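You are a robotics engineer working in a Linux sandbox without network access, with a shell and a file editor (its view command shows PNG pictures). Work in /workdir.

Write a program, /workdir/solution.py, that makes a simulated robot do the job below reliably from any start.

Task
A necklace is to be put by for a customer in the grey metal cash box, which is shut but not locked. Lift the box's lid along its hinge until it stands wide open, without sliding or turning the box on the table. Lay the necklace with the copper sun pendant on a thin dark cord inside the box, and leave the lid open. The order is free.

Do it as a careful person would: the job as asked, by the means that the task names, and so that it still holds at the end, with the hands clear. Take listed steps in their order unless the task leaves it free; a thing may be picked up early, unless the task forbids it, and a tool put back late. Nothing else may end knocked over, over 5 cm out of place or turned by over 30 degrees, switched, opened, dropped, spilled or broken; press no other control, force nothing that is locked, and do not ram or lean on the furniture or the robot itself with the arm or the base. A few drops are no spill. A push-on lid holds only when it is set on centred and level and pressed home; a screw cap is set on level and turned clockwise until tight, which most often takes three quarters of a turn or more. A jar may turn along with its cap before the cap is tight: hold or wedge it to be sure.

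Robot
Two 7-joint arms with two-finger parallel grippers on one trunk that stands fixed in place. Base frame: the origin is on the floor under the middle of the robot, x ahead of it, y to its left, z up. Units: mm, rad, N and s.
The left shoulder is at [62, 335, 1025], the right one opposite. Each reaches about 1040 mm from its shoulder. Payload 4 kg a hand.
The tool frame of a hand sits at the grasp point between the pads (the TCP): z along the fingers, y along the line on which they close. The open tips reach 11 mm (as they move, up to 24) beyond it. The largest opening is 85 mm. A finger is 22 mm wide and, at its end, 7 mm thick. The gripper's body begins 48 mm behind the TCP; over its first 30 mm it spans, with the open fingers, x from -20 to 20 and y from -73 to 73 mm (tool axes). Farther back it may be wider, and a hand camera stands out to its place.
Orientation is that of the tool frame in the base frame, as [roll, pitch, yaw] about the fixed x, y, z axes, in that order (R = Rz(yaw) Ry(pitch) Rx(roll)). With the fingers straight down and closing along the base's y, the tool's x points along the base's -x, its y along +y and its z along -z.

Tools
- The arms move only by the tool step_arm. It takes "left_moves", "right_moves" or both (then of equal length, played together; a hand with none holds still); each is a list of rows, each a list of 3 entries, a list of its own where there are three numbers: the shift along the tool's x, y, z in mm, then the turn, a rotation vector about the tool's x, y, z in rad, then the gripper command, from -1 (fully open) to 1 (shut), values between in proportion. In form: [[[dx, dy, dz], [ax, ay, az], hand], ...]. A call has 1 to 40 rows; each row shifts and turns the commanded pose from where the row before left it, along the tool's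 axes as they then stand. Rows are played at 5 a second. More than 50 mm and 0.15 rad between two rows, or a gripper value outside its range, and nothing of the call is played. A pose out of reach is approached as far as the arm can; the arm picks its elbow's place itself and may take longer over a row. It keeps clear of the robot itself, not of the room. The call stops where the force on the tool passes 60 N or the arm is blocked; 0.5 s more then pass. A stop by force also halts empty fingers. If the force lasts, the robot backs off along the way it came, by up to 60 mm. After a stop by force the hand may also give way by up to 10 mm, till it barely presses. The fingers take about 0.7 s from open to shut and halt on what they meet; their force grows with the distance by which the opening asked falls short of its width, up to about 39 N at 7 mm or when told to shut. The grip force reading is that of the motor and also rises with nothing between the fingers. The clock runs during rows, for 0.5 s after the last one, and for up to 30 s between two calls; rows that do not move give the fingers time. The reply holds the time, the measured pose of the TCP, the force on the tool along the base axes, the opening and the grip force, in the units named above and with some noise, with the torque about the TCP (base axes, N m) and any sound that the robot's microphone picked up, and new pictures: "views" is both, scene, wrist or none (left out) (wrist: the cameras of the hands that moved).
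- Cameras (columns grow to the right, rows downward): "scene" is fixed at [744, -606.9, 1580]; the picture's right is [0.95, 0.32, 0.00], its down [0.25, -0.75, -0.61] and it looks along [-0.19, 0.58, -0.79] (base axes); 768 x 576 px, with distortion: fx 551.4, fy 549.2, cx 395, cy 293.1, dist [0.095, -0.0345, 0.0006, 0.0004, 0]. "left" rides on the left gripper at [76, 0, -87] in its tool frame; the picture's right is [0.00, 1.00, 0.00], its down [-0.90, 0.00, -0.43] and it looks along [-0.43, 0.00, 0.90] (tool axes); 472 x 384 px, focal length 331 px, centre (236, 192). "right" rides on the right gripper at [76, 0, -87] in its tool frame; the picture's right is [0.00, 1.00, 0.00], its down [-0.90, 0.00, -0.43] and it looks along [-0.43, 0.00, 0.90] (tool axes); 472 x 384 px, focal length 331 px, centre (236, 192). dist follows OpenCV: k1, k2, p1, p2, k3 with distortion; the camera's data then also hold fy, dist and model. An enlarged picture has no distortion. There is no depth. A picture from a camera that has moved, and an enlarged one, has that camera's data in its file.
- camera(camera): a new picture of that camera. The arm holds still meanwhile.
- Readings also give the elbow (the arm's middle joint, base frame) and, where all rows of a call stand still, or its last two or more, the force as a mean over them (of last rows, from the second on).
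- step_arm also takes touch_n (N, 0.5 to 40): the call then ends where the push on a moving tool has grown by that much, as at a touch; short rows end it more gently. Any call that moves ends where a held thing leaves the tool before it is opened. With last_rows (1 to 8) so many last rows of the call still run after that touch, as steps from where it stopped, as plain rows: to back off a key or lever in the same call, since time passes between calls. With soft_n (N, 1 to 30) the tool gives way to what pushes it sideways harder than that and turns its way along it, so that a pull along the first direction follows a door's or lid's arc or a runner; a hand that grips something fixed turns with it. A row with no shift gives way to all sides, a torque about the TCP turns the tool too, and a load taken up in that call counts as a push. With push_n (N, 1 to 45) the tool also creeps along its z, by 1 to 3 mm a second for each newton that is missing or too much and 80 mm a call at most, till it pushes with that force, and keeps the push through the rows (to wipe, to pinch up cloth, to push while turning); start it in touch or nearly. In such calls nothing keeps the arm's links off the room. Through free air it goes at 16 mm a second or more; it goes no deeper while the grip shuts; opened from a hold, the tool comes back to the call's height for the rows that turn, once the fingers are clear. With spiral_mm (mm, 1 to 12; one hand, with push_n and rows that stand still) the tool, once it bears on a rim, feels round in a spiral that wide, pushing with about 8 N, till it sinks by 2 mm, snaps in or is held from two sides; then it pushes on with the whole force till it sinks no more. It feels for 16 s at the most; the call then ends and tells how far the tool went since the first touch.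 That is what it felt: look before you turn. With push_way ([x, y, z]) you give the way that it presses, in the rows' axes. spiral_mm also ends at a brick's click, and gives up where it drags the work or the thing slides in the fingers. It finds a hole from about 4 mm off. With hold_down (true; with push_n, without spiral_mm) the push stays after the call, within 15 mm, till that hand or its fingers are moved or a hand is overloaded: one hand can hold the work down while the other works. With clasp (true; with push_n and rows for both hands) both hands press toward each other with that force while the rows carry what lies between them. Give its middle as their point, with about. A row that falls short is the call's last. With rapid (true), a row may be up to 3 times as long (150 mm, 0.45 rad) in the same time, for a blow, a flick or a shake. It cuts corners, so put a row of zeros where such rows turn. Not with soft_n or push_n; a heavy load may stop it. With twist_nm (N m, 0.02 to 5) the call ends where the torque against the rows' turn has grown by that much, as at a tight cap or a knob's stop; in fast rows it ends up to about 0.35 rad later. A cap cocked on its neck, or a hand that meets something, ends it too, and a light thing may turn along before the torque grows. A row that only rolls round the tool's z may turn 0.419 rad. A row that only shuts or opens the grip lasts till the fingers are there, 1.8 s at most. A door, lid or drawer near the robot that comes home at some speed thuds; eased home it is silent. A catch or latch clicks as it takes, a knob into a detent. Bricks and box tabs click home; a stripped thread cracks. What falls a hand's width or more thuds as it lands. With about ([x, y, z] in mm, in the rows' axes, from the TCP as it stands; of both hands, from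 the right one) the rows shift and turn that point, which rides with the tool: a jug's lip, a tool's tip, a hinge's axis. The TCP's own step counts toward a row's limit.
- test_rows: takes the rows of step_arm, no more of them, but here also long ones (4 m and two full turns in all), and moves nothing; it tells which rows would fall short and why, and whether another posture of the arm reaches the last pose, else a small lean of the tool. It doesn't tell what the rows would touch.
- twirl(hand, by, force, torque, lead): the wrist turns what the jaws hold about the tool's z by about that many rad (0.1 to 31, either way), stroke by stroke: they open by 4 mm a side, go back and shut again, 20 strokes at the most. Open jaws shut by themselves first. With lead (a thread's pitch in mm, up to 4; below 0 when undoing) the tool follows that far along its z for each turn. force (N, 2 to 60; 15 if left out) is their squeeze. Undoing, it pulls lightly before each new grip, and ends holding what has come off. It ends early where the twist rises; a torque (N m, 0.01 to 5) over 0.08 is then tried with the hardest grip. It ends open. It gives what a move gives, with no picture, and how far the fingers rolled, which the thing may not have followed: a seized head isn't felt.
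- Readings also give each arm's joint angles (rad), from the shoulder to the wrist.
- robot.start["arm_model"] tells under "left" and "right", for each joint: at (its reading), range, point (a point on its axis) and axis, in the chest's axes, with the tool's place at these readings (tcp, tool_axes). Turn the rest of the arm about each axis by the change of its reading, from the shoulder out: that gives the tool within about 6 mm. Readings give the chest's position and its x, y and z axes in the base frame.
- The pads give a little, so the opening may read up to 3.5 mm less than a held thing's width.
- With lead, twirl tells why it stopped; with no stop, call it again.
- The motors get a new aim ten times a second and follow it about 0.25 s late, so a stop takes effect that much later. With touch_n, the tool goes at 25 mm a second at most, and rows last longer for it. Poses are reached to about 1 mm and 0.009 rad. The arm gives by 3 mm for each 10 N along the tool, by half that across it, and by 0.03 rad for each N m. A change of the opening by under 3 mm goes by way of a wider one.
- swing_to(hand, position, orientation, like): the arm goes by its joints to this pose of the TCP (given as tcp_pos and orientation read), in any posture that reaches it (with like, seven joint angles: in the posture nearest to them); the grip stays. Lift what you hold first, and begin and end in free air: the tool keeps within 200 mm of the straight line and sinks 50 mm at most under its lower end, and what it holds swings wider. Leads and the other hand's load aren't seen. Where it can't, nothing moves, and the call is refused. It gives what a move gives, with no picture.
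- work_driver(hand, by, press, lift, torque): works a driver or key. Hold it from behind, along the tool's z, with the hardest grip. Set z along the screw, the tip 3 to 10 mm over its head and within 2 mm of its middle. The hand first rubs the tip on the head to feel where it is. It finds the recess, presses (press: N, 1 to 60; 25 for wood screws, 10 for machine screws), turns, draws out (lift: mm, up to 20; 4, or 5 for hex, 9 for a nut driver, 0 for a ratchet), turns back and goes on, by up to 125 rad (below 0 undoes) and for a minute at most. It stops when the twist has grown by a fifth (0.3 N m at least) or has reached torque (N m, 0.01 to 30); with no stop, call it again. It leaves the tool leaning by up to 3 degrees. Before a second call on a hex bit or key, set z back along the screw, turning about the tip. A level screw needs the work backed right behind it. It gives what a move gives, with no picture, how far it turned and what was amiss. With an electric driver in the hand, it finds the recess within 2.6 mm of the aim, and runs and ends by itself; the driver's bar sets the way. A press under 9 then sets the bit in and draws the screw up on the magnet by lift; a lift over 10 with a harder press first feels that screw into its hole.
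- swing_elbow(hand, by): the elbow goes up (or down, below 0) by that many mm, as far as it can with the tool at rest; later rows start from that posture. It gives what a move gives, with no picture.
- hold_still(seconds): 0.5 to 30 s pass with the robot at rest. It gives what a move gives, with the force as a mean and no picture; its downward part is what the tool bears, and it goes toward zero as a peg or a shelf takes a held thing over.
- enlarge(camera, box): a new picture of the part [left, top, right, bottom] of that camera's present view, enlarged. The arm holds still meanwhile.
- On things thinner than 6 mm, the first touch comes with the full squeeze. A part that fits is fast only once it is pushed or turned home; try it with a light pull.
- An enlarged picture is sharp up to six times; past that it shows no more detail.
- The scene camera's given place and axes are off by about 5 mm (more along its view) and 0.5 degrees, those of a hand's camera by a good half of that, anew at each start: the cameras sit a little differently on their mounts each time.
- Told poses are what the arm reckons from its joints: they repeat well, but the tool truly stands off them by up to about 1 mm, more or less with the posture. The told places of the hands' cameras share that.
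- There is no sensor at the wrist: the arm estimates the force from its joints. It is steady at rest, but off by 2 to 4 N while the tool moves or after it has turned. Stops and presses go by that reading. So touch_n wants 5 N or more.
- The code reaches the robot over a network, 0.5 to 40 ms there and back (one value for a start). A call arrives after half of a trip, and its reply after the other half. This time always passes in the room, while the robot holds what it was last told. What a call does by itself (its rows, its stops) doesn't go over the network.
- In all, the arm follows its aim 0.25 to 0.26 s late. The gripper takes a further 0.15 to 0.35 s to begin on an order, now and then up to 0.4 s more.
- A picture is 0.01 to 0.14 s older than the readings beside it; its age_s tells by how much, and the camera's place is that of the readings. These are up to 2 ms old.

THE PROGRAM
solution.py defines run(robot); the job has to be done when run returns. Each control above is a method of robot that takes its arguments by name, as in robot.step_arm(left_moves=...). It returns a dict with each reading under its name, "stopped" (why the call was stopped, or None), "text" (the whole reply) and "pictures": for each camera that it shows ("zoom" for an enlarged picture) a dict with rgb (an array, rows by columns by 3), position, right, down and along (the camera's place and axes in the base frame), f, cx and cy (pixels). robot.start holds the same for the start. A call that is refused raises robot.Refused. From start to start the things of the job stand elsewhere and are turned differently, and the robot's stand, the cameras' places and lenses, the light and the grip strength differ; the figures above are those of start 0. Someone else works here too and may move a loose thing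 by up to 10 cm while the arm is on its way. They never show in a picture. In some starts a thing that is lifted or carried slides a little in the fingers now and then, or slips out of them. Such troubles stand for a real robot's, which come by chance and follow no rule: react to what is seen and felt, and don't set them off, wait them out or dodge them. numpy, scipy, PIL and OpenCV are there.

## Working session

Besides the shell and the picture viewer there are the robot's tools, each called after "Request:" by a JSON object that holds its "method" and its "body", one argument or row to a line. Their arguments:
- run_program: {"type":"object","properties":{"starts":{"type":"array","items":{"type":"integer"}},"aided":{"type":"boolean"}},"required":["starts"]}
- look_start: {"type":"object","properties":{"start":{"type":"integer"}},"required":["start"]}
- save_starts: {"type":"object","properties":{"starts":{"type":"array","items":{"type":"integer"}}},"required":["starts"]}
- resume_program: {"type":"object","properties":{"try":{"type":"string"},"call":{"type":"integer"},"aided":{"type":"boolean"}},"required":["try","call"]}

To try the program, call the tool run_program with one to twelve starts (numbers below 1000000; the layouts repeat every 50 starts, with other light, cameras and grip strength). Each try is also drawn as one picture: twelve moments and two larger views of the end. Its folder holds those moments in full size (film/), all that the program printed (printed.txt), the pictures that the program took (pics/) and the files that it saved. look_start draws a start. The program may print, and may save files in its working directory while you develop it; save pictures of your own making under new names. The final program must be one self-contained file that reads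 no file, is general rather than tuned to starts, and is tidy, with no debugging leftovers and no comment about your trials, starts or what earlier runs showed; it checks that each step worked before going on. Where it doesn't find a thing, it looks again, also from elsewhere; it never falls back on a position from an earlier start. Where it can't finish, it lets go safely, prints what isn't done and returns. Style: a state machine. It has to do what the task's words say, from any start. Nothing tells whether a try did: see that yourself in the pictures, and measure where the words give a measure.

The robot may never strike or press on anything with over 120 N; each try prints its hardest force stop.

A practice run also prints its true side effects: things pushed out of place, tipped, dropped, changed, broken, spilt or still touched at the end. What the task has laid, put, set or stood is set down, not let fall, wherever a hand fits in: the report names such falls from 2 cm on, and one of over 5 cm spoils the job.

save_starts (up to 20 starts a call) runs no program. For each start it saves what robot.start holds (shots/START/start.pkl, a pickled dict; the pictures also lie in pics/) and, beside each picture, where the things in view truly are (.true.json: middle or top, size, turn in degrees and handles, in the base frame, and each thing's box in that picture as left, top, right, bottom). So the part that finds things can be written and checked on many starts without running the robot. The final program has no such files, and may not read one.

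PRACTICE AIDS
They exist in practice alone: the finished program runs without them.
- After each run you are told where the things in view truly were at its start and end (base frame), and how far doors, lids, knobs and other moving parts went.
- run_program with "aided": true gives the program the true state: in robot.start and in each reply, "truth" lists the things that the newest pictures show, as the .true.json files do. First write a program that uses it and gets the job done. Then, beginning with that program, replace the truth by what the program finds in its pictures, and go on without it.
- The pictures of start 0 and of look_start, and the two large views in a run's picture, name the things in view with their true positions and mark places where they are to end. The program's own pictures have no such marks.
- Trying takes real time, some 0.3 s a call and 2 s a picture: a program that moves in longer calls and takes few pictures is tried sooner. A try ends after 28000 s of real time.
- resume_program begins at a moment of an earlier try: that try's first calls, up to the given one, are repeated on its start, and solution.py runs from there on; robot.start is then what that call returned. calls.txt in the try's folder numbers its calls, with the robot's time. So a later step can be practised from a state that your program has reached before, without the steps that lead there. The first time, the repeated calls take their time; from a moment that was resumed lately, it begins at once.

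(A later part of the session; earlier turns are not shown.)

```bash
cd /workdir && wc -l src/*.py && cat src/h_job.py
```

```text
   48 src/a_base.py
  157 src/b_view.py
  220 src/c_arm.py
   56 src/d_box.py
  161 src/e_seebox.py
  180 src/f_necklace.py
  237 src/g_plan.py
  312 src/h_job.py
 1371 total

# ---------------------------------------------------------------- the job

OVER_THE_LID = TABLE + 340.0
MOST_VISITS = 12
MOST_SETBACKS = 6
MOST_SEATINGS = 3


def squeezes_cord(arm):
    return 1.0 < arm.opening < 6.0


def first_of(ways, trouble):
    if not ways:
        raise Failed(trouble)
    return ways[0]


class Job:
    """The state machine. Each state is a method that returns the next state, or None at the end.

    The right hand opens the box and lays the necklace; the left hand picks it up and passes it on.
    """

    def __init__(self, robot):
        self.robot = robot
        self.left, self.right = Arm(robot, 'left'), Arm(robot, 'right')
        self.box = self.box_view = self.necklace = self.way = None
        self.lid, self.crowded = 0.0, 0.0
        self.holding = self.carried = self.laid = False
        self.visits = Counter()

    def run(self):
        state = self.find_box
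        while state and self.visits[state] < MOST_VISITS:
            self.visits[state] += 1
            try:
                state = state()
            except (Failed, self.robot.Refused) as trouble:
                print(f'{state.__name__}: {trouble}')
                state = self.recover
        if not self.lid_open():
            print('Not done: the lid was not seen standing wide open.')
        if not self.laid:
            print('Not done: the necklace was not seen lying in the box.')

    # helpers

    def lid_open(self):
        return self.lid > 92 * DEG

    def scene(self):
        picture = self.robot.camera(camera='scene')['pictures']['scene']
        return View(picture, hands=[gripper_parts(*arm.pose, arm.opening) for arm in (self.left, self.right)])

    def look(self, arm):
        return arm.look([self.left if arm is self.right else self.right])

    @staticmethod
    def hover(arm, spot, offset):
        """Bring the open hand's camera to that offset from a spot of the table."""
        arm.width = OPEN
        arm.travel(arm.viewing_pose(np.append(spot[:2], TABLE), offset), OVER_THE_LID)

    @staticmethod
    def search_spots(arm):
        """Spots that cover the table within an arm's reach, beginning straight ahead of it."""
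        inward = -np.sign(arm.chain.shoulder[1]) * LEFT
        return [arm.chain.shoulder + ahead * AHEAD + aside * inward
                for ahead, aside in ((660, 0), (620, 280), (620, -250), (850, 0))]

    def spot_necklace(self, view, middle, reach):
        """The necklace in the left camera's present view, borne out by an enlarged picture; or None."""
        for guess in necklace_guesses(view, middle, reach)[:3]:
            point = guess.at(PINCH_AT)[0]
            for necklace in necklace_guesses(self.left.enlarged(view, point, 100), point, 150)[:1]:
                necklace.score > 1.8 and note('necklace', guess.score, necklace.score, necklace.at(PINCH_AT)[0])
                if necklace.score > 2.12:
                    return necklace
        return None

    def release(self, opening):
        """Let the cradled necklace go where the right hand has lowered it."""
        self.holding, self.right.trail = False, []
        self.right.grip(opening)
        self.right.move(shedding_poses(self.right.aim))

    # states

    def find_box(self):
        """See where the box and its lid stand, and go on with whatever is still to do."""
        guess = self.box or box_guesses([self.look(self.right), self.scene()], Box.WALL + Box.LID - 1)[0]
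        self.hover(self.left, self.search_spots(self.left)[0], 420 * UP)
        for spot in [guess.middle] + self.search_spots(self.right):
            for height in (460, 420) if self.box else (420, 450):
                self.hover(self.right, spot, height * UP)
                view = self.look(self.right)
                box, lid, share = see_box(view, self.box)
                note('box', box.values, lid / DEG, share)
                if share > (0.6 if lid else 0.7) and np.linalg.norm((box.middle - spot)[:2]) < 60:
                    self.box, self.box_view, self.lid = box, view, lid
                    if not self.lid_open():
                        return self.approach_lid
                    return self.check_inside if self.carried else self.find_necklace
                if share < 0.45:
                    break
                spot = box.middle
        raise Failed('the cash box was not found')

    def approach_lid(self):
        arm = self.right
        ways = reachable(arm, [*handle_ways(self.box, self.lid), *lip_ways(self.box, self.lid)])
        tried = self.visits[self.approach_lid] - 1
        for way in (ways[tried:] + ways[:tried])[:5]:
            arm.width = way.opening
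            arm.travel(way.poses[0], OVER_THE_LID if self.lid else TABLE + 250, way.posture)
            view = self.look(arm)
            box = fit_box([view, self.box_view], self.box, self.lid)
            note('near', way.name, way.rank, edge_share(view, box, self.lid), brass_evidence(view, box), box.offset(self.box))
            if way.name == 'lip' and not self.lid:
                in_place = edge_share(view, box, self.lid) > 0.3 and brass_evidence(view, box) > 0.1
            else:
                in_place = edge_share(view, box, self.lid) > 0.4
            if not in_place or box.offset(self.box) > 6:
                raise Failed('the box is not where it was')
            way.poses = box.carried(way.poses, self.box)
            if arm.can_follow(way.poses):
                self.box, self.way = box, way
                return self.lift_handle if way.name == 'handle' else self.lift_lip
        raise Failed('no way to lift the lid is in reach')

    def lift_handle(self):
        """The grip is light, and loose once a pad bears the handle, so that it cannot drag the box."""
        arm, poses = self.right, self.way.poses
        arm.move(poses[1:2], step=15, touch_n=10)
        if not self.lid:
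            arm.grip(4.0, rows=4)
            if not 5.5 < arm.opening < 12:
                raise Failed('the handle is not between the fingers')
            arm.move(poses[2:11], step=12)
        arm.grip(15.0)
        arm.move(poses[2 if self.lid else 11:], step=12)
        arm.trail = []
        return self.find_box

    def lift_lip(self):
        arm, poses = self.right, self.way.poses
        arm.move(poses[1:2], step=15, touch_n=10)
        arm.move(poses[2:8], step=4)
        arm.move(poses[8:], step=12)
        arm.trail = []
        return self.find_box

    def find_necklace(self):
        for spot in self.search_spots(self.left):
            self.hover(self.left, spot, (420 - 25 * (self.visits[self.find_necklace] - 1)) * UP)
            view = self.look(self.left)
            self.necklace = self.spot_necklace(view, spot, 330)
            if self.necklace:
                self.crowded = crowding(view, *self.necklace.at(PINCH_AT)) * (1, 2, 1.5)[self.visits[self.pinch_cord] % 3]
                return self.approach_cord
        raise Failed('the necklace was not found')

    def approach_cord(self):
        pinch, take = picking_ways(self.left, self.right, self.box, self.necklace, self.crowded)
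        self.left.travel(pinch.poses[0], TABLE + 200, pinch.posture)
        self.right.width = take.opening
        self.right.travel(take.poses[0], OVER_THE_LID, take.posture)
        point = self.necklace.at(PINCH_AT)[0]
        found = first_of(necklace_guesses(self.look(self.left), point, 200), 'the necklace is gone')
        note('again', found.score, found.at(PINCH_AT)[0], self.crowded)
        if max(np.linalg.norm(found.sun - self.necklace.sun), np.linalg.norm(found.at(PINCH_AT)[0] - point)) > 15:
            raise Failed('the necklace is not where it was')
        self.necklace = found
        return self.pinch_cord

    def pinch_cord(self):
        pinch, self.way = picking_ways(self.left, self.right, self.box, self.necklace, self.crowded)
        arm, poses = self.left, pinch.poses
        arm.width = pinch.opening
        arm.move(poses[1:2], step=25)
        arm.move(poses[2:3], step=10)
        for _ in range(3):
            arm.attempt(poses[3:4], step=3, touch_n=5)
            note('touch', arm.pose[0] - poses[3][0])
            if (arm.pose[0] + arm.pose[1] @ PAD_CORNER)[2] < TABLE + 1.5:
                break
            arm.grip(9.0)
        arm.attempt([arm.shifted(-2.5 * UP)], pressing=True)
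        arm.grip(SHUT, pressing=True)
        for part in (poses[4:5], poses[5:]):
            arm.move(part, step=8, turn=0.1)
            note('lifted', arm.opening)
            if not squeezes_cord(arm):
                raise Failed('the cord is not between the fingers')
        return self.take_over

    def take_over(self):
        giver, taker = self.left, self.right
        taker.move(self.way.poses[1:], step=22)
        taker.grip(SHUT, rows=4)
        for _ in range(2):
            if squeezes_cord(taker):
                taker.grip(10.0)
                taker.move([taker.shifted(6 * taker.aim[1][:, 2])])
                taker.grip(SHUT)
        if not cord_in_hand(self.look(taker), taker.pose):
            raise Failed('the right hand has not got the cord')
        giver.grip(20.0)
        self.holding, giver.trail, taker.trail = True, [], []
        back = -giver.aim[1][:, 2]
        giver.move([giver.shifted(40 * UP + 30 * back), giver.shifted(120 * UP + 60 * back + 180 * LEFT)])
        giver.trail = []
        taker.move([taker.raised(taker.shifted(-50 * taker.aim[1][:, 0]), TABLE + height) for height in (130, 210)], step=15)
        taker.trail = []
        return self.carry

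    def carry(self):
        self.carried = True
        self.right.move(carrying_poses(self.right, self.box), step=30, turn=0.1)
        self.right.trail = []
        box, lid, share = see_box(self.look(self.right), self.box)
        note('over', box.offset(self.box), lid / DEG, share)
        if share < 0.5 or not lid:
            raise Failed('the open box is not under the hand')
        self.lid = lid
        if box.offset(self.box) > 8:
            self.box = box
            return self.carry
        return self.see_it_hang

    def see_it_hang(self):
        """The left camera finds how the pendant hangs, from three sides."""
        arm, watcher = self.right, self.left
        hold, tail = arm.pose[0] + arm.pose[1] @ CRADLE, unit(arm.pose[1][:, 0] * [1, 1, 0])
        target, views = hold - 90 * tail - 60 * UP, []
        toward = unit((watcher.chain.shoulder - target) * [1, 1, 0])
        watcher.width, shift = OPEN, (-10, 0, 12)[self.visits[self.see_it_hang] % 3]
        for bearing, height in ((-50, 110), (-30, 170), (-8, 110)):
            offset = 240 * rotation(UP * (bearing + shift) * DEG) @ toward + height * UP
            watcher.travel(watcher.viewing_pose(target, offset), OVER_THE_LID)
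            views.append(watcher.enlarged(watcher.look(), target, 110))
        sun = hanging_sun(views, hold, tail)
        if sun is None:
            raise Failed('the necklace does not hang from the hand')
        self.hover(watcher, self.search_spots(watcher)[0], 420 * UP)
        lid = Box.WIDE_OPEN if self.lid_open() else self.lid
        ways = list(laying_ways(arm, self.box, lid, (sun - hold) @ hanging_axes(arm.pose[1])))
        self.way = first_of(reachable(arm, ways, arm.posture), 'no way into the box is in reach')
        return self.lay_down

    def lay_down(self):
        arm, poses = self.right, self.way.poses
        arm.move(poses[:-4], step=20, turn=0.1)
        arm.move(poses[-4:], step=8)
        self.release(self.way.opening)
        arm.move([arm.shifted(60 * UP), poses[-5], poses[-6]], step=25)
        arm.trail = []
        return self.find_box

    def check_inside(self):
        views = []
        for side in (-1, 1):
            self.hover(self.right, self.box.middle, 380 * UP + side * 55 * self.box.axes[:, 0])
            views.append(self.look(self.right))
        self.necklace, self.laid = necklace_in_box(views, self.box)
        if not self.necklace:
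            print('check_inside: the necklace is not in the box')
            return self.find_necklace
        return None if self.laid or self.visits[self.seat_necklace] >= MOST_SEATINGS else self.seat_necklace

    def seat_necklace(self):
        arm = self.right
        way = first_of(reachable(arm, list(seating_ways(arm, self.box, self.necklace))), 'the cord in the box is out of reach')
        arm.width = way.opening
        arm.travel(way.poses[0], OVER_THE_LID, way.posture)
        arm.move(way.poses[1:2], step=25)
        arm.move(way.poses[2:3], step=8)
        arm.grip(SHUT)
        note('seat', arm.opening); side(self, self.box.middle + 50 * UP, 2.5)
        arm.move(way.poses[3:6], step=6, turn=0.06)
        note('seat', arm.opening); side(self, self.box.middle + 50 * UP, 2.5)
        arm.grip(way.opening)
        arm.move(way.poses[6:], step=25)
        arm.trail = []
        return self.find_box

    def recover(self):
        """Undo what the hands had begun, then try again or give up."""
        self.right.retrace()
        self.left.retrace()
        worn_out = self.visits[self.recover] > MOST_SETBACKS
        if self.holding:
            return self.carry if self.visits[self.carry] % 3 and not worn_out else self.put_aside
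        return None if worn_out else self.find_box

    def put_aside(self):
        arm = self.right
        ways = list(putting_aside_ways(arm, self.left, self.box, self.look(arm)))
        way = first_of(reachable(arm, ways, arm.posture), 'there is no room to put the necklace down')
        note('aside', way.rank, way.poses[-1][0], way.poses[-1][1][:, 0])
        arm.move(way.poses[:2], step=20, turn=0.1)
        arm.move(way.poses[2:], step=8)
        self.release(way.opening)
        arm.move(way.poses[1::-1], step=25)
        arm.trail = []
        return self.recover


def run(robot):
    Job(robot).run()
```

```bash
cd /workdir && cat src/g_plan.py
```

```text
# ---------------------------------------------------------------- planning

PAD_CORNER = np.array([-11.0, 0.0, 24.0])
PINCH_AT = 70.0                             # along the cord from the sun
CARRY_HEIGHT = 345.0                        # of the cradle; both ends of the necklace then clear the lid
ARM_SAG = 2.5                               # how far the arm gives under the lid's weight


@dataclass
class Way:
    """One way to do a step: the poses, a rank (lower is better) and the posture to begin in."""
    name: str
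    poses: list
    rank: float
    opening: float = OPEN
    posture: np.ndarray = None


def hand_balls(pose, opening):
    """Centres and radii of balls that cover a hand from behind its pads up to the wrist."""
    tip, half = finger_reach(opening), opening / 2
    balls = [(0, 0, -80, 38), (0, 0, -120, 42), (0, 0, -170, 46), (0, 0, -230, 46), (0, 0, -300, 54),
             (48, 0, -110, 22), (-50, 0, -120, 22)]
    for side in (-1, 1):
        balls += [(0, side * (half + 7), tip - 27, 10), (0, side * (half + 11), tip - 45, 15),
                  (0, side * (half / 2 + 36), -42, 16), (0, side * 52, -62, 16), (76, side * 15, -102, 22)]
    balls = np.array(balls)
    return pose[0] + balls[:, :3] @ pose[1].T, balls[:, 3]


def room_at_box(box, pose, opening, angle):
    """The hand's least distance from the box and from the things that lie round it."""
    centres, radii = hand_balls(pose, opening)
    beside = np.abs(box.local(centres)[:, :2] - [76, 0]) > [75, 125]
    height = np.where(beside.any(1), centres[:, 2] - box.table - 35, np.inf)
    return (np.minimum(box.clearance(centres, angle), height) - radii).min()


def room_over_lid(box, arm, pose, opening):
    """The least distance of the hand and the forearm from the open box."""
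    centres, radii = hand_balls(pose, opening)
    forearm = np.linspace(pose[0] - HAND_LENGTH * pose[1][:, 2], arm.chain.shoulder + 150 * UP, 16)[:8]
    return (box.clearance(np.vstack([centres, forearm]), Box.WIDE_OPEN) - np.append(radii, [50] * 8)).min()


def reachable(arm, ways, posture=None):
    """The ways that the arm can go, best first."""
    if not ways:
        return []
    keys = [[way.poses[round(k)] for k in np.linspace(0, len(way.poses) - 1, 10)] for way in ways]
    rooms, postures = arm.chain.rate(keys, posture)
    for way, room, first in zip(ways, rooms, postures):
        way.rank, way.posture = way.rank + 10 * max(0, 0.35 - room), first
    return sorted((way for way, room in zip(ways, rooms) if room > 0.04), key=lambda way: way.rank)


def handle_ways(box, lid):
    """Ways to lift the lid by its handle. The hand lags behind the lid's turn till one pad bears the handle."""
    angles = np.linspace(lid, 96 * DEG, 25)
    for forward, aside, eye in itertools.product((0, 15, 30), range(-60, 61, 15), (-1, 1)):
        leant = rotation(AHEAD * aside * DEG) @ tool_frame(-UP, eye * LEFT)
        depth = 24 - 11 * (1 - abs(np.sin(aside * DEG))) / np.cos(aside * DEG)
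        tools = [rotation(LEFT * min(forward * DEG + angle, 42 * DEG)) @ leant for angle in angles]
        poses = [(box.place(Box.BAR - depth * tool[:, 2], angle) + ARM_SAG * (angle > 0) * UP, box.lid_axes(angle) @ tool)
                 for tool, angle in zip(tools, angles)]
        if min(room_at_box(box, pose, 16, angle) for pose, angle in zip(poses[::6], angles[::6])) > 2:
            before = poses[0][0] - 50 * poses[0][1][:, 2] + 15 * UP, poses[0][1]
            after = poses[-1][0] - 45 * poses[-1][1][:, 2], poses[-1][1]
            yield Way('handle', [before] + poses + [after], abs(aside) / 60 + abs(forward - 15) / 50, 26)


def lip_ways(box, lid):
    """Ways to raise the brass lip on one finger's pad, then go in under the lid and push it over."""
    opening = 60.0
    angles = np.concatenate([[0, 1.5, 3, 5, 7.5], np.linspace(10, 96, 24)])
    angles = angles[angles > lid / DEG - 14]
    lead = np.interp(angles, (0, 6, 12, 20, 35, 45), (0, 0, 6, 10, 14, 24))
    for start, aside, eye in itertools.product((30, 40), range(-45, 46, 15), (-1, 1)):
        pitches = np.interp(angles, (0, 15, 45, 96), (start, start, 45, 48)) * DEG
        beside_key = 24.0 * (-np.sign(aside) or eye)

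        def pose(tip, pitch):
            inward = np.array([-np.cos(pitch), 0, -np.sin(pitch)])
            normal = np.array([-np.sin(pitch), 0, np.cos(pitch)])
            tool = rotation(normal * -aside * DEG) @ tool_frame(inward, eye * LEFT)
            corner = 11 * np.sign(round(tool[:, 0] @ inward, 3)) * tool[:, 0]
            return box.place(tip + normal * opening / 2 - corner - finger_reach(opening) * tool[:, 2]), box.axes @ tool

        poses = []
        for angle, pitch, more in zip(angles * DEG, pitches, lead):
            slope = pitch - angle
            edge = np.array([157, beside_key, 2.5] if slope > 22.6 * DEG else [151, beside_key, 0])
            under = more + (5.3 / np.cos(pitches[0]) if slope > 22.6 * DEG else 0)
            poses.append(pose(rotation(-LEFT * angle) @ (edge - under * np.array([np.cos(slope), 0, np.sin(slope)])), pitch))
        if min(room_at_box(box, pose, opening, angle) for pose, angle in zip(poses[::4], angles[::4] * DEG)) > -4:
            before = [pose(np.array([r, beside_key, n]), pitches[0]) for r, n in ((195, 35), (168, -6), (151.7, -6))]
            first, after = ((at - 50 * tool[:, 2] + 20 * box.axes[:, 0], tool) for at, tool in (poses[0], poses[-1]))
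            poses = ([first] if lid else before) + poses + [after]
            yield Way('lip', poses, 1.2 + abs(aside) / 60 + (start - 30) / 40, opening)


def pinch_pose(point, along, lean):
    """The fingers lie low along the cord, so that the corners of their pads bite it at the point."""
    tool = tool_frame(np.sin(lean * DEG) * along - np.cos(lean * DEG) * UP, UP)
    return point - tool @ PAD_CORNER, tool


def taking_ways(taker, box, pinch, point, along):
    """Ways to shut the fingers round the cord just beyond the other hand's pinch at the point.

    A squeezed cord rolls out between the pads, so the pads meet beyond it and it rests behind them.
    """
    opening = 36.0
    other, sizes = hand_balls(pinch, 14)
    other, sizes = np.vstack([other, pinch[0] + 12 * pinch[1][:, 2]]), np.append(sizes, 12)
    across = np.cross(UP, along)
    across *= np.sign(across @ (point - taker.chain.shoulder))
    sloping = along - UP * (point[2] - TABLE) / 155
    for gap, pitch, skew in itertools.product((41, 47), range(20, 61, 5), range(-10, 31, 5)):
        level = np.cos(pitch * DEG) * across - np.sin(pitch * DEG) * UP
        tool = tool_frame(np.cos(skew * DEG) * level + np.sin(skew * DEG) * along, sloping)
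        slant = abs(sloping @ tool[:, 2]) / (sloping @ tool[:, 0])
        pose = point + gap * sloping - tool @ CRADLE + (4 + 11 * slant) * tool[:, 2], tool
        centres, radii = hand_balls(pose, opening)
        apart = (np.linalg.norm(centres[:, None] - other, axis=2) - radii[:, None] - sizes).min()
        if apart > 5 and (centres[:, 2] - radii - np.where(radii > 10, 26, 18)).min() > TABLE:
            poses = [(pose[0] - back * tool[:, 2] + above * UP, tool) for back, above in ((140, 90), (60, 0), (0, 0))]
            room = min(room_over_lid(box, taker, pose, opening) for pose in poses)
            if room > 20:
                yield Way('take', poses, (gap - 41) / 20 + abs(pitch - 35) / 50 + 2 * slant ** 2 + max(0, 60 - room) / 20, opening)


def picking_ways(giver, taker, box, necklace, crowded):
    """The best pair of ways for one hand to pinch the cord up and for the other to take it over.

    The pinching hand keeps away from the crowded side of the cord (1 for its left, -1 for its right).
    """
    point, along = necklace.at(PINCH_AT)
    point = np.append(point[:2], TABLE) - 1.5 * crowded * np.cross(UP, along)
    veered = rotation(UP * crowded * 12 * DEG) @ along
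    pairs = []
    for rank, lean, height, back in ((0, 60, 88, 15), (0.6, 60, 96, 45), (1.4, 60, 104, 80), (2, 54, 88, 0), (3, 60, 110, 150)):
        if all(pinch.rank + take.rank > rank for pinch, take in pairs):
            raised = point + height * UP - back * along
            poses = [giver.chain.within_reach(*pinch_pose(point + 90 * UP - 70 * veered, veered, 45))]
            poses += [pinch_pose(point + above * UP, veered, lean) for above in (35, 7, -6)]
            poses += [pinch_pose(spot, along, lean) for spot in (point + 15 * UP, point + 50 * UP - back / 5 * along, raised)]
            pairs += zip(reachable(giver, [Way('pinch', poses, rank, 13)]),
                         reachable(taker, list(taking_ways(taker, box, poses[-1], raised, along))))
    if not pairs:
        raise Failed('the cord is out of reach')
    return min(pairs, key=lambda pair: pair[0].rank + pair[1].rank)


def hanging_axes(tool):
    """The axes that a cradled necklace keeps to: up, aside and toward its tail. It does not roll with the tool."""
    return tool_frame(tool[:, 0], UP)


def carrying_poses(arm, box):
    """Poses that bring the cradled necklace high over the box, its tail pointing away from the robot."""
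    outward = unit((box.middle - arm.chain.shoulder) * [1, 1, 0])
    tool = tool_frame(0.3 * outward - UP, outward)
    goal = box.middle + CARRY_HEIGHT * UP - tool @ CRADLE
    return [arm.raised(pose, min(goal[2], pose[0][2] + 60 * k)) for k, pose in enumerate(between(arm.aim, (goal, tool), 100, 0.5), 1)]


def shedding_poses(pose):
    """Twists to and fro about the fingers, which shed a cord that has stayed on the end of an opened pad."""
    return [(pose[0] + 4 * UP, pose[1] @ rotation(UP * twist * DEG)) for twist in (18, -18, 18, -18, 0)]


def laying_ways(arm, box, lid, sun):
    """Ways to lower the necklace along a diagonal of the box, which it just fits.

    The pendant goes in first, well clear of the wall, and is then brought up to it to make room for the tail.
    The sun's place is given from the cradle, in the hanging axes.
    """
    for end, skew, lean, forward in itertools.product((-1, 1), (-21, -15, 15, 21), range(-8, 33, 8), (0, 8, 16)):
        along = box.axes @ [np.sin(skew * DEG), end * np.cos(skew * DEG), 0]
        corner = box.place([76 + forward - 115 * np.sin(skew * DEG), -end * 106, -Box.WALL])
        wanted = tool_frame(np.tan(lean * DEG) * along - UP, along)
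        for _ in range(2):
            wanted = rotation(np.cross(along, unit(hanging_axes(wanted) @ sun * [1, 1, 0]))) @ wanted
            wanted = arm.chain.within_reach(corner + 100 * along + 80 * UP, wanted, 705)[1]
        drop, down = -(hanging_axes(wanted) @ sun)[2], []
        for height, back in ((CARRY_HEIGHT, 20), (drop + 130, 20), (drop + 85, 20), (drop + 38, 20), (drop + 28, 0), (0, 5)):
            height = max(height, 46)
            tool = arm.chain.within_reach(corner + 115 * along + (height - 15) * UP, wanted, 710)[1]
            cradle = corner + back * along - hanging_axes(tool) @ sun * [1, 1, 0] + height * UP
            down.append((cradle - tool @ CRADLE, tool))
        room = min(room_at_box(box, pose, 20, lid) for pose in down[1:] + shedding_poses(down[-1])[:2])
        if room > 1:
            turn = np.linalg.norm(rotation_vector(arm.aim[1].T @ down[0][1]))
            droop = np.arcsin(drop / np.linalg.norm(sun))
            aside = forward + 115 * np.sin(abs(skew) * DEG)
            rank = turn + 4 * abs(droop - 33 * DEG) - abs(skew) / 20 + max(0, aside - 42) / 10 + max(0, 9 - room) / 8
            round_about = [arm.chain.within_reach(*pose, 710) for pose in between(arm.aim, down[0], 100, 0.4)]
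            yield Way('lay', round_about + down[1:], rank, 20)


def putting_aside_ways(arm, box, view):
    """Ways to lower the cradled necklace onto a bare strip of the table that the hand's view shows."""
    below = np.append(arm.aim[0][:2], TABLE)
    plan, strips = Plan(view, below, 400), []
    runs, sides = np.mgrid[-125:170:6, -36:37:6][..., None]
    for x, y, bearing in itertools.product(range(-150, 151, 30), range(-280, 281, 20), range(-90, 46, 15)):
        spot, along = below + [x, y, 0], heading(bearing * DEG)
        bare = plan.at(plan.bare, spot + runs * along + sides * np.cross(UP, along)).mean()
        strips.append((abs(spot[1]) / 200 - 40 * bare, spot, along))
    for rank, spot, along in sorted(strips, key=lambda strip: strip[0])[:100]:
        tool = arm.chain.within_reach(spot + 30 * UP, tool_frame(-UP, along))[1]
        poses = [arm.chain.within_reach(spot + height * UP - tool @ CRADLE, tool) for height in (CARRY_HEIGHT, 150, 43)]
        if min(room_over_lid(box, arm, pose, 20) for pose in poses) > 15:
            yield Way('aside', poses, rank, 20)


def seating_ways(arm, box, necklace):
    """Ways to grip the cord of a necklace that rests on the rim, and to draw it in along a diagonal."""
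    for length, lean, eye in itertools.product(range(85, 151, 15), (0, 12, 24), (-1, 1)):
        point, along = necklace.at(length)
        diagonal = box.axes @ (np.sign(along @ box.axes) * heading(65 * DEG))
        goal = box.middle + (length - 112) * diagonal

        def pose(spot, direction, height):
            tool = tool_frame(-UP - np.tan(lean * DEG) * box.axes[:, 0], eye * direction)
            tool = arm.chain.within_reach(np.append(spot[:2], TABLE + height + 24), tool, 710)[1]
            tip = spot + (box.table + Box.FLOOR + 3 + 11 * abs(tool[2, 0]) - spot[2]) / tool[2, 2] * tool[:, 2]
            return tip - finger_reach(SHUT) * tool[:, 2] + height * UP, tool

        poses = [pose(point, along, height) for height in (200, 70, 0, 15)]
        poses += [pose(goal, diagonal, height) for height in (15, 0, 70, 200)]
        room = min(room_at_box(box, pose, 24, Box.WIDE_OPEN) for pose in poses)
        if room > 2:
            yield Way('seat', poses, abs(length - 100) / 30 + lean / 12 + max(0, 9 - room) / 4, 24)
```

```bash
cd /workdir && cat src/a_base.py src/b_view.py src/c_arm.py src/d_box.py
```

```text
"""Open the cash box and lay the copper sun necklace in it.

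Units are mm, rad and N, in the robot's base frame unless said otherwise.
"""
import itertools
from collections import Counter
from dataclasses import dataclass
from functools import cached_property

import cv2
import numpy as np
from scipy.optimize import least_squares
from scipy.spatial.transform import Rotation

AHEAD, LEFT, UP = np.eye(3)
DEG = np.pi / 180


# ---------------------------------------------------------------- geometry

def unit(v):
    v = np.asarray(v, float)
    return v / np.maximum(np.linalg.norm(v, axis=-1, keepdims=True), 1e-9)


def rotation(vector):
    return cv2.Rodrigues(np.array(vector, float))[0]


def rotation_vector(matrix):
    return Rotation.from_matrix(matrix).as_rotvec()


def heading(angle):
    return np.array([np.cos(angle), np.sin(angle), 0.0])


def tool_frame(z, x):
    """Tool axes with the fingers along z and the camera on the side of x."""
    z = unit(z)
    x = unit(x - z * np.dot(x, z))
    return np.column_stack([x, np.cross(z, x), z])


def finger_reach(opening):
    """How far the fingertips stand beyond the TCP; they swing on 57 mm links."""
    return np.sqrt(57.15 ** 2 - (opening / 2 - 6) ** 2) - 33.0


# ---------------------------------------------------------------- pictures

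def sample(image, pixels):
    """The image's values at the pixels; zero outside of it."""
    flat = np.asarray(pixels, np.float32).reshape(-1, 2)
    rows = np.pad(flat, ((0, 512 - len(flat) % 512), (0, 0))).reshape(-1, 512, 2)
    values = cv2.remap(image, rows, None, cv2.INTER_LINEAR).reshape((-1,) + image.shape[2:])
    return values[:len(flat)].reshape(np.shape(pixels)[:-1] + image.shape[2:])


class View:
    """A picture with its camera, corrected by the error of the camera's mount."""

    def __init__(self, picture, mount=None, hands=()):
        self.picture = picture
        self.rgb = np.asarray(picture['rgb'], np.float32)
        self.size = np.array(self.rgb.shape[1::-1])
        self.focal = np.array([picture['f'], picture.get('fy', picture['f'])])
        self.centre = np.array([picture['cx'], picture['cy']]) - 0.5
        self.hands = hands
        self.log = np.log(self.rgb + 12)
        self.remount(np.zeros(6) if mount is None else mount)

    def remount(self, mount):
        axes = np.array([self.picture[k] for k in ('right', 'down', 'along')], float)
        self.position = np.asarray(self.picture['position'], float) + mount[:3] @ axes
        self.axes = rotation(mount[3:]).T @ axes

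    def depth(self, points):
        return (points - self.position) @ self.axes[2]

    def project(self, points):
        local = (np.asarray(points, float) - self.position) @ self.axes.T
        flat = local[..., :2] / np.maximum(local[..., 2:], 1.0)
        if 'dist' in self.picture:
            k1, k2, p1, p2, k3 = self.picture['dist']
            x, y = flat[..., 0], flat[..., 1]
            r = np.minimum(x * x + y * y, 1.5)
            gain = 1 + r * (k1 + r * (k2 + r * k3))
            flat = np.stack([x * gain + 2 * p1 * x * y + p2 * (r + 2 * x * x),
                             y * gain + p1 * (r + 2 * y * y) + 2 * p2 * x * y], -1)
        return self.centre + self.focal * flat

    def at_height(self, points, height):
        """The points moved along their lines of sight to that height."""
        rays = points - self.position
        return self.position + rays * (height - self.position[2]) / rays[..., 2:]

    @cached_property
    def free(self):
        """1 where no gripper hides the room."""
        mask = np.ones(self.rgb.shape[:2], np.uint8)
        for part in itertools.chain(*self.hands):
            seen = part[self.depth(part) > 15]
            if len(seen) > 2:
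                cv2.fillConvexPoly(mask, cv2.convexHull(self.project(seen).round().astype(np.int32)), 0)
        return cv2.erode(mask, np.ones((5, 5), np.uint8), borderValue=0).astype(np.float32)

    @cached_property
    def white(self):
        """The logarithmic colour of the table, which is the brightest thing in view."""
        colours = self.log[self.free > 0]
        return np.median(colours[colours.sum(1) >= np.percentile(colours.sum(1), 80)], 0)

    @cached_property
    def tint(self):
        return self.log - self.white

    def outline(self, lines, spacing):
        """Points on the visible outline of lines (from, to, radius, outward), and the outward way there."""
        points, outward = [], []
        for start, end, radius, side in lines:
            count = max(2, int(np.linalg.norm(end - start) / spacing + 0.01))
            along = start + np.outer((np.arange(count) + 0.5) / count, end - start)
            normal = unit(np.cross(end - start, start - self.position))
            normal = normal if normal @ side >= 0 else -normal
            points.append(along + radius * normal)
            outward.append(np.tile(np.concatenate([normal, unit(end - start)]), (count, 1)))
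        return np.vstack(points), np.vstack(outward)

    def edge_pixels(self, points, ways):
        """Pixels of outline points, and the outline's outward normal in the picture."""
        pixels = self.project(points)
        normals = unit(self.project(points + ways[:, 3:]) - pixels)[:, ::-1] * [1, -1]
        sign = np.sum((self.project(points + ways[:, :3]) - pixels) * normals, 1)
        return pixels, normals * np.where(sign < 0, -1, 1)[:, None]

    def find_edges(self, pixels, normals, reach, brighter_outside=False):
        """The strongest step within reach along each normal: its pixel and its strength."""
        steps = np.arange(-reach - 1, reach + 1.01, 0.5)
        tangents = normals[:, ::-1] * [1, -1]
        grid = (pixels[:, None, None] + steps[None, :, None, None] * normals[:, None, None]
                + np.array([-1.5, 0, 1.5])[None, None, :, None] * tangents[:, None, None])
        profile = sample(self.rgb, grid).mean((2, 3))
        rise = profile[:, 4:] - profile[:, :-4]
        rise = np.maximum(rise, 0) if brighter_outside else np.abs(rise)
        best = np.clip(rise.argmax(1), 1, rise.shape[1] - 2)
        low, top, high = (rise[np.arange(len(rise)), best + k] for k in (-1, 0, 1))
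        fine = np.clip((high - low) / np.maximum(2 * (2 * top - low - high), 1e-3), -1, 1)
        strength = np.where(top >= np.maximum(low, high), top / (profile.mean(1) + 15), 0)
        return pixels + (steps[best + 2] + 0.5 * fine)[:, None] * normals, strength


def finger_lines(position, axes, opening):
    """The edges of the two pads that a hand's own camera sees against the room."""
    tip, lines = finger_reach(opening), []
    for side in (-1, 1):
        inner, outer = side * opening / 2, side * (opening / 2 + 7)
        lines += [((6.5, inner, tip), (-6.5, inner, tip), 0, (0, -side, 1)),
                  ((-10, inner, tip - 5), (-10, inner, tip - 28), 0, (-1, -side, 0)),
                  ((7.8, inner + side, tip - 3), (7.8, outer - side, tip - 3), 3, (1, 0, 1))]
    return [(position + axes @ a, position + axes @ b, radius, axes @ out) for a, b, radius, out in lines]


def gripper_parts(position, axes, opening):
    """Corner points of convex pieces that enclose a gripper."""
    tip, half, parts = finger_reach(opening), opening / 2, []
    for side in (-1, 1):
        pad = [(half - 0.5, tip + 0.5), (half + 8, tip + 0.5), (half + 8, tip - 40), (half - 0.5, tip - 40)]
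        back = [(half, tip - 8), (half + 8, tip - 8), (half + 15, tip - 16), (half + 20, tip - 40), (half, tip - 40)]
        links = [(half, tip - 36), (half + 22, tip - 34), (half / 2 + 54, -45), (half / 2 + 54, -60), (half / 2, -60)]
        for shape, width in ((pad, 11.5), (back, 9), (links, 20)):
            parts.append([(x, side * y, z) for x in (-width, width) for y, z in shape])
    return [position + np.array(part) @ axes.T for part in parts]


def fit_mount(shots):
    """The error of a hand camera's mount, from where the pads show in (view, pad edges) pairs."""
    first, lines = shots[0]
    shade = cv2.GaussianBlur(np.mean([view.log.mean(2) for view, _ in shots], 0), (0, 0), 1.5)
    slope = np.dstack(np.gradient(shade)[::-1])
    first.remount(np.zeros(6))
    points, ways = first.outline(lines, 1.0)
    normals = first.edge_pixels(points, ways)[1]
    shifts = np.array(list(itertools.product(np.arange(-8, 8.1, 0.8), repeat=3)))
    rise = (sample(slope, first.project(points - (shifts @ first.axes)[:, None])) * normals).sum(2)
    mount = np.append(shifts[np.tanh(rise / 0.1).sum(1).argmax()], np.zeros(3))
    for reach in (3, 2):
        found = []
        for view, lines in shots:
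            view.remount(mount)
            pixels, normals = view.edge_pixels(*view.outline(lines, 1.0))
            edges, strength = view.find_edges(pixels, normals, reach, brighter_outside=True)
            found.append((edges, normals, np.clip(strength / 0.4, 0, 1)))

        def misfit(guess):
            terms = [guess / [2.5, 2.5, 3.5, 0.002, 0.002, 0.004]]
            for (view, lines), (edges, normals, weight) in zip(shots, found):
                view.remount(guess)
                off = ((view.project(view.outline(lines, 1.0)[0]) - edges) * normals).sum(1)
                terms.append(weight * np.arcsinh(off / 0.3) * 0.6 / np.sqrt(len(shots)))
            return np.concatenate(terms)

        mount = least_squares(misfit, mount, x_scale=[1, 1, 1, 0.01, 0.01, 0.01]).x
    return mount


# ---------------------------------------------------------------- arms

HAND_LENGTH = 310.0        # from the wrist's centre to the TCP
OPEN, SHUT = 85.0, 0.0


class Failed(Exception):
    """A step did not work out."""


class Chain:
    """The kinematics of one arm, for many postures at once."""

    def __init__(self, start, side):
        model = start['arm_model'][side]
        origin, chest = np.array(start['chest position']), np.array(start['chest axes'])
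        self.rest, self.limits = np.array(model['at']), np.array(model['range']).T
        self.points, self.axes = model['point'] @ chest + origin, unit(model['axis'] @ chest)
        self.tcp, self.tool = model['tcp'] @ chest + origin, (model['tool_axes'] @ chest).T
        self.shoulder = self.points[1]

    def forward(self, postures):
        """TCP, tool axes, and a point and the axis of each joint."""
        turn, shift, points, axes = np.eye(3)[None], np.zeros((len(postures), 3)), [], []
        for point, axis, angles in zip(self.points, self.axes, (postures - self.rest).T):
            points.append(turn @ point + shift)
            turn = turn @ Rotation.from_rotvec(np.outer(angles, axis)).as_matrix()
            axes.append(turn @ axis)
            shift = points[-1] - turn @ point
        return turn @ self.tcp + shift, turn @ self.tool, np.stack(points, 1), np.stack(axes, 1)

    def solve(self, postures, positions, tools, rounds):
        """Postures for the poses, drawn away from the joints' limits, and the room that they leave."""
        low, high = self.limits
        for _ in range(rounds):
            tcp, tool, points, axes = self.forward(postures)
            error = np.hstack([(positions - tcp) / 300, rotation_vector(tools @ tool.swapaxes(1, 2))])
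            jacobian = np.dstack([np.cross(axes, tcp[:, None] - points) / 300, axes]).swapaxes(1, 2)
            inverse = np.linalg.solve(jacobian @ jacobian.swapaxes(1, 2) + 1e-3 * np.eye(6), jacobian)
            share = (2 * postures - low - high) / (high - low)
            wish = -0.3 * share * [0, 0, 1, 0, 0.2, 0, 0] - 0.15 * share ** 7
            rest = error - np.einsum('nij,nj->ni', jacobian, wish)
            step = wish + np.einsum('nij,ni->nj', inverse, rest)
            postures = np.clip(postures + step / np.maximum(1, 2 * np.abs(step).max(1, keepdims=True)), low, high)
        room = np.minimum(postures - low - [0, 0, 0, 0.15, 0, 0, 0], high - postures).min(1)
        return postures, room - 10 * np.maximum(np.linalg.norm(error, axis=1) - 0.015, 0)

    def rate(self, paths, posture=None):
        """For each path of poses: the least room (rad) to a joint's limit, and the posture to begin in."""
        seeds = [posture] if posture is not None else [
            (self.rest[0], 0.7, 0, 1.4, 0, bend, roll) for bend in (1.0, -0.7) for roll in (-2, 0, 2)]
        postures, room, first = np.tile(seeds, (len(paths), 1)), np.inf, None
        for poses in zip(*paths):
            positions, tools = (np.repeat(part, len(seeds), 0) for part in zip(*poses))
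            postures, here = self.solve(postures, positions, tools, 25 if first is None else 6)
            room = np.minimum(room, here)
            first = postures if first is None else first
        ease = (np.minimum(room, 0.3) - 0.02 * np.abs(first[:, [2, 4]]).sum(1)).reshape(len(paths), -1)
        best = ease.argmax(1) + len(seeds) * np.arange(len(paths))
        return room[best], first[best]

    def within_reach(self, position, tool, longest=690.0):
        """The pose, leant about the TCP as little as lets the wrist be neither too near nor too far."""
        line = position - self.shoulder
        span = np.linalg.norm(line)
        wrist = np.linalg.norm(line - HAND_LENGTH * tool[:, 2])
        now, wanted = (np.arccos(np.clip((span ** 2 + HAND_LENGTH ** 2 - d ** 2) / (2 * span * HAND_LENGTH), -1, 1))
                       for d in (wrist, np.clip(wrist, 390, longest)))
        return position, rotation(unit(np.cross(line, tool[:, 2])) * (wanted - now)) @ tool


def distance(first, last):
    """How far two poses are apart; a hundredth of a radian counts as a millimetre."""
    return max(np.linalg.norm(last[0] - first[0]), 100 * np.linalg.norm(rotation_vector(first[1].T @ last[1])))


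def between(first, last, step, turn):
    """Poses that lead from the first to the last in steps no longer than given."""
    shift, swing = last[0] - first[0], rotation_vector(first[1].T @ last[1])
    count = max(1, int(np.ceil(max(np.linalg.norm(shift) / step, np.linalg.norm(swing) / turn))))
    return [(first[0] + shift * k / count, first[1] @ rotation(swing * k / count)) for k in range(1, count + 1)]


class Arm:
    """One arm: its latest readings, its moves and its camera."""

    def __init__(self, robot, side):
        self.robot, self.side, self.chain = robot, side, Chain(robot.start, side)
        self.read(robot.start)
        self.aim, self.width = self.pose, OPEN
        self.trail = []        # poses and openings since the hand was last free of the work
        self.shots, self.mount = [], np.zeros(6)
        picture = self.look().picture
        self.eye = (picture['position'] - self.pose[0]) @ self.pose[1]
        self.gaze = picture['along'] @ self.pose[1]

    def read(self, reply):
        self.stopped = reply['stopped']
        reading = {key[len(self.side) + 1:]: value for key, value in reply.items() if key.startswith(self.side)}
        self.pose = np.array(reading['tcp_pos']), Rotation.from_euler('xyz', reading['orientation']).as_matrix()
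        self.posture = np.array(reading['joint angles'])
        self.opening = reading['opening']

    def rows(self, poses, step=40.0, turn=0.14):
        """Pairs of a row for step_arm and the pose that it leads to."""
        rows, (position, tool) = [], self.aim
        for goal in poses:
            for pose in between((position, tool), goal, step, turn):
                shift, swing = (pose[0] - position) @ tool, rotation_vector(tool.T @ pose[1])
                rows.append(([shift.tolist(), swing.tolist(), 1 - 2 * self.width / OPEN], pose))
                position, tool = pose
        return rows

    def can_follow(self, poses):
        """Whether the robot itself finds the poses in reach from where it stands."""
        rows = [row for row, _ in self.rows(poses, 400, 1.0)]
        try:
            return 'every row is in reach' in self.robot.test_rows(**{self.side + '_moves': rows})['text']
        except self.robot.Refused:
            return False

    def attempt(self, poses, step=40.0, turn=0.14, pressing=False, **options):
        """Go through the poses; tells whether the last was reached without a stop."""
        rows = self.rows(poses, step, turn)
        for first in range(0, len(rows), 40):
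            moves, aims = zip(*rows[first:first + 40])
            self.read(self.robot.step_arm(**{self.side + '_moves': list(moves)}, **options))
            passed = [self.aim, *aims]
            offs = [distance(self.pose, aim) for aim in passed]
            self.trail += [(aim, self.width) for aim in passed[:np.argmin(offs) + 1]]
            self.aim = self.pose if self.stopped or offs[-1] > (12 if pressing else 1.8) else aims[-1]
            if self.stopped or offs[-1] > 12:
                return False
        return True

    def move(self, poses, step=40.0, turn=0.14, **options):
        if not self.attempt(poses, step, turn, **options):
            raise Failed(f'the {self.side} arm stopped: {self.stopped or "out of reach"}')

    def shifted(self, shift):
        return self.aim[0] + shift, self.aim[1]

    def grip(self, width, rows=3, pressing=False):
        self.width = width
        self.attempt([self.aim] * rows, pressing=pressing)

    def retrace(self):
        """Undo an unfinished step: go back along the trail, with the opening that the fingers had there."""
        for width, steps in itertools.groupby(self.trail[::-1], key=lambda step: step[1]):
            self.grip(width)
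            self.attempt([pose for pose, _ in steps], step=15)
        self.trail = []

    def raised(self, pose, height):
        """The pose lifted to the height, within reach."""
        return self.chain.within_reach(pose[0] + UP * max(0, height - pose[0][2]), pose[1])

    def swing(self, pose, posture):
        """Go through free air to the pose, ending in the posture."""
        way = between(self.aim, pose, 80, 0.3)
        reached = self.posture[None]
        for position, tool in way:
            reached = self.chain.solve(reached, position[None], tool[None], 6)[0]
        if np.abs(reached - posture).max() < 0.6 and self.can_follow([pose]) and self.attempt([pose]):
            if np.abs(self.posture - posture).max() < 1.0:
                return
        try:
            self.read(self.robot.swing_to(hand=self.side, position=pose[0].tolist(), like=posture.tolist(),
                                          orientation=Rotation.from_matrix(pose[1]).as_euler('xyz').tolist()))
        except self.robot.Refused as refusal:
            if not self.can_follow([pose]):
                raise Failed(f'the {self.side} arm cannot get there: {refusal}') from refusal
        self.aim = self.pose
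        if self.stopped:
            raise Failed(f'the {self.side} arm stopped: {self.stopped}')
        self.move([pose])

    def travel(self, pose, height, posture=None):
        """With an empty hand, rise to the height, go over the pose and come down to it."""
        over = self.raised(pose, height)
        if posture is None:
            room, postures = self.chain.rate([[over, pose]])
            if room[0] < 0:
                raise Failed(f'the {self.side} arm cannot reach {pose[0].round()}')
        else:
            postures = self.chain.solve(posture[None], over[0][None], over[1][None], 12)[0]
        far = np.linalg.norm(pose[0] - self.aim[0]) > 150 or np.abs(postures[0] - self.posture).max() > 1.0
        height = height if far else min(height, pose[0][2])
        try:
            if self.aim[0][2] < height - 20:
                self.move([self.raised(self.aim, height)])
            if far:
                self.swing(over, postures[0])
            self.move([pose])
        finally:
            self.trail = []

    def viewing_pose(self, target, offset):
        """The pose with the camera at that offset from the target, looking at it from beyond the hand."""
        outward = unit((target - self.chain.shoulder) * [1, 1, 0])
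        tool = tool_frame(-offset, outward + 5 * UP) @ tool_frame(self.gaze, AHEAD).T
        return self.chain.within_reach(target + offset - tool @ self.eye, tool)

    def look(self, others=()):
        """A new view from the hand's camera; the first ones with open fingers also fix its mount."""
        picture = self.robot.camera(camera=self.side)['pictures'][self.side]
        if self.opening > 80 and len(self.shots) < 4:
            self.shots.append((View(picture), finger_lines(*self.pose, self.opening)))
            self.mount = fit_mount(self.shots)
        return View(picture, self.mount, [gripper_parts(*arm.pose, arm.opening) for arm in (self, *others)])

    def enlarged(self, view, point, reach):
        """The part of the present view within reach of the point, enlarged."""
        half = view.size * np.clip(reach * view.focal[1] / max(view.depth(point), 1) / view.size[1], 0.09, 0.45)
        middle = np.clip(view.project(point), half, view.size - half)
        box = np.concatenate([middle - half, middle + half]).round().astype(int).tolist()
        close = View(self.robot.enlarge(camera=self.side, box=box)['pictures']['zoom'], self.mount, view.hands)
        close.white = view.white
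        return close

# ---------------------------------------------------------------- the cash box

TABLE = 750.0              # the height of its top
EDGE_RADIUS = 2.0


class Box:
    """The cash box. Its own axes start at the hinge's middle and run to the front, along the hinge and up."""

    DEPTH, HALF, WALL, LID, FLOOR = 151.0, 125.0, 55.0, 25.5, 3.0
    BAR = np.array([76.0, 0.0, 44.0])
    WIDE_OPEN = 100 * DEG

    def __init__(self, x, y, table, facing):
        self.values = np.array([x, y, table, facing])
        self.middle, self.table, self.facing = self.values[:3], table, facing
        self.axes = rotation(UP * facing)
        self.hinge = self.middle + self.axes @ [-76, 0, self.WALL]

    def lid_axes(self, angle):
        return self.axes @ rotation(-LEFT * angle)

    def place(self, points, angle=0.0):
        """Points of the box, or of its lid at that angle, in the base frame."""
        return self.hinge + np.asarray(points, float) @ self.lid_axes(angle).T

    def local(self, points, angle=0.0):
        return (points - self.hinge) @ self.lid_axes(angle)

    def turned_round(self):
        return Box(*self.values + [0, 0, 0, np.pi])

    def beyond_walls(self, points):
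        """How far outside of the box the points lie, seen from above; below zero inside."""
        return (np.abs((points - self.middle) @ self.axes)[..., :2] - [self.DEPTH / 2, self.HALF]).max(-1)

    def offset(self, other):
        """How far a corner lies from where the other has it."""
        corners = list(itertools.product((0, self.DEPTH), (-self.HALF, self.HALF), (0,)))
        return np.linalg.norm((self.place(corners) - other.place(corners))[:, :2], axis=1).max()

    def carried(self, poses, other):
        """Poses that were planned at the other box, moved along to this one."""
        return [(self.place(other.local(position)), self.axes @ other.axes.T @ tool) for position, tool in poses]

    def clearance(self, points, angle):
        """The distance of each point from the walls and from the lid at that angle."""
        def outside(local, low, high):
            beyond = np.maximum(np.array(low) - local, local - high)
            return np.linalg.norm(np.maximum(beyond, 0), axis=1) + np.minimum(beyond.max(1), 0)

        local = self.local(points)
        walls = np.hypot(outside(local[:, :2], (1, -self.HALF), (self.DEPTH, self.HALF)), np.maximum(local[:, 2], 0))
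        return np.minimum(walls, outside(self.local(points, angle), (1, -self.HALF, 0), (self.DEPTH, self.HALF, self.LID)))
```

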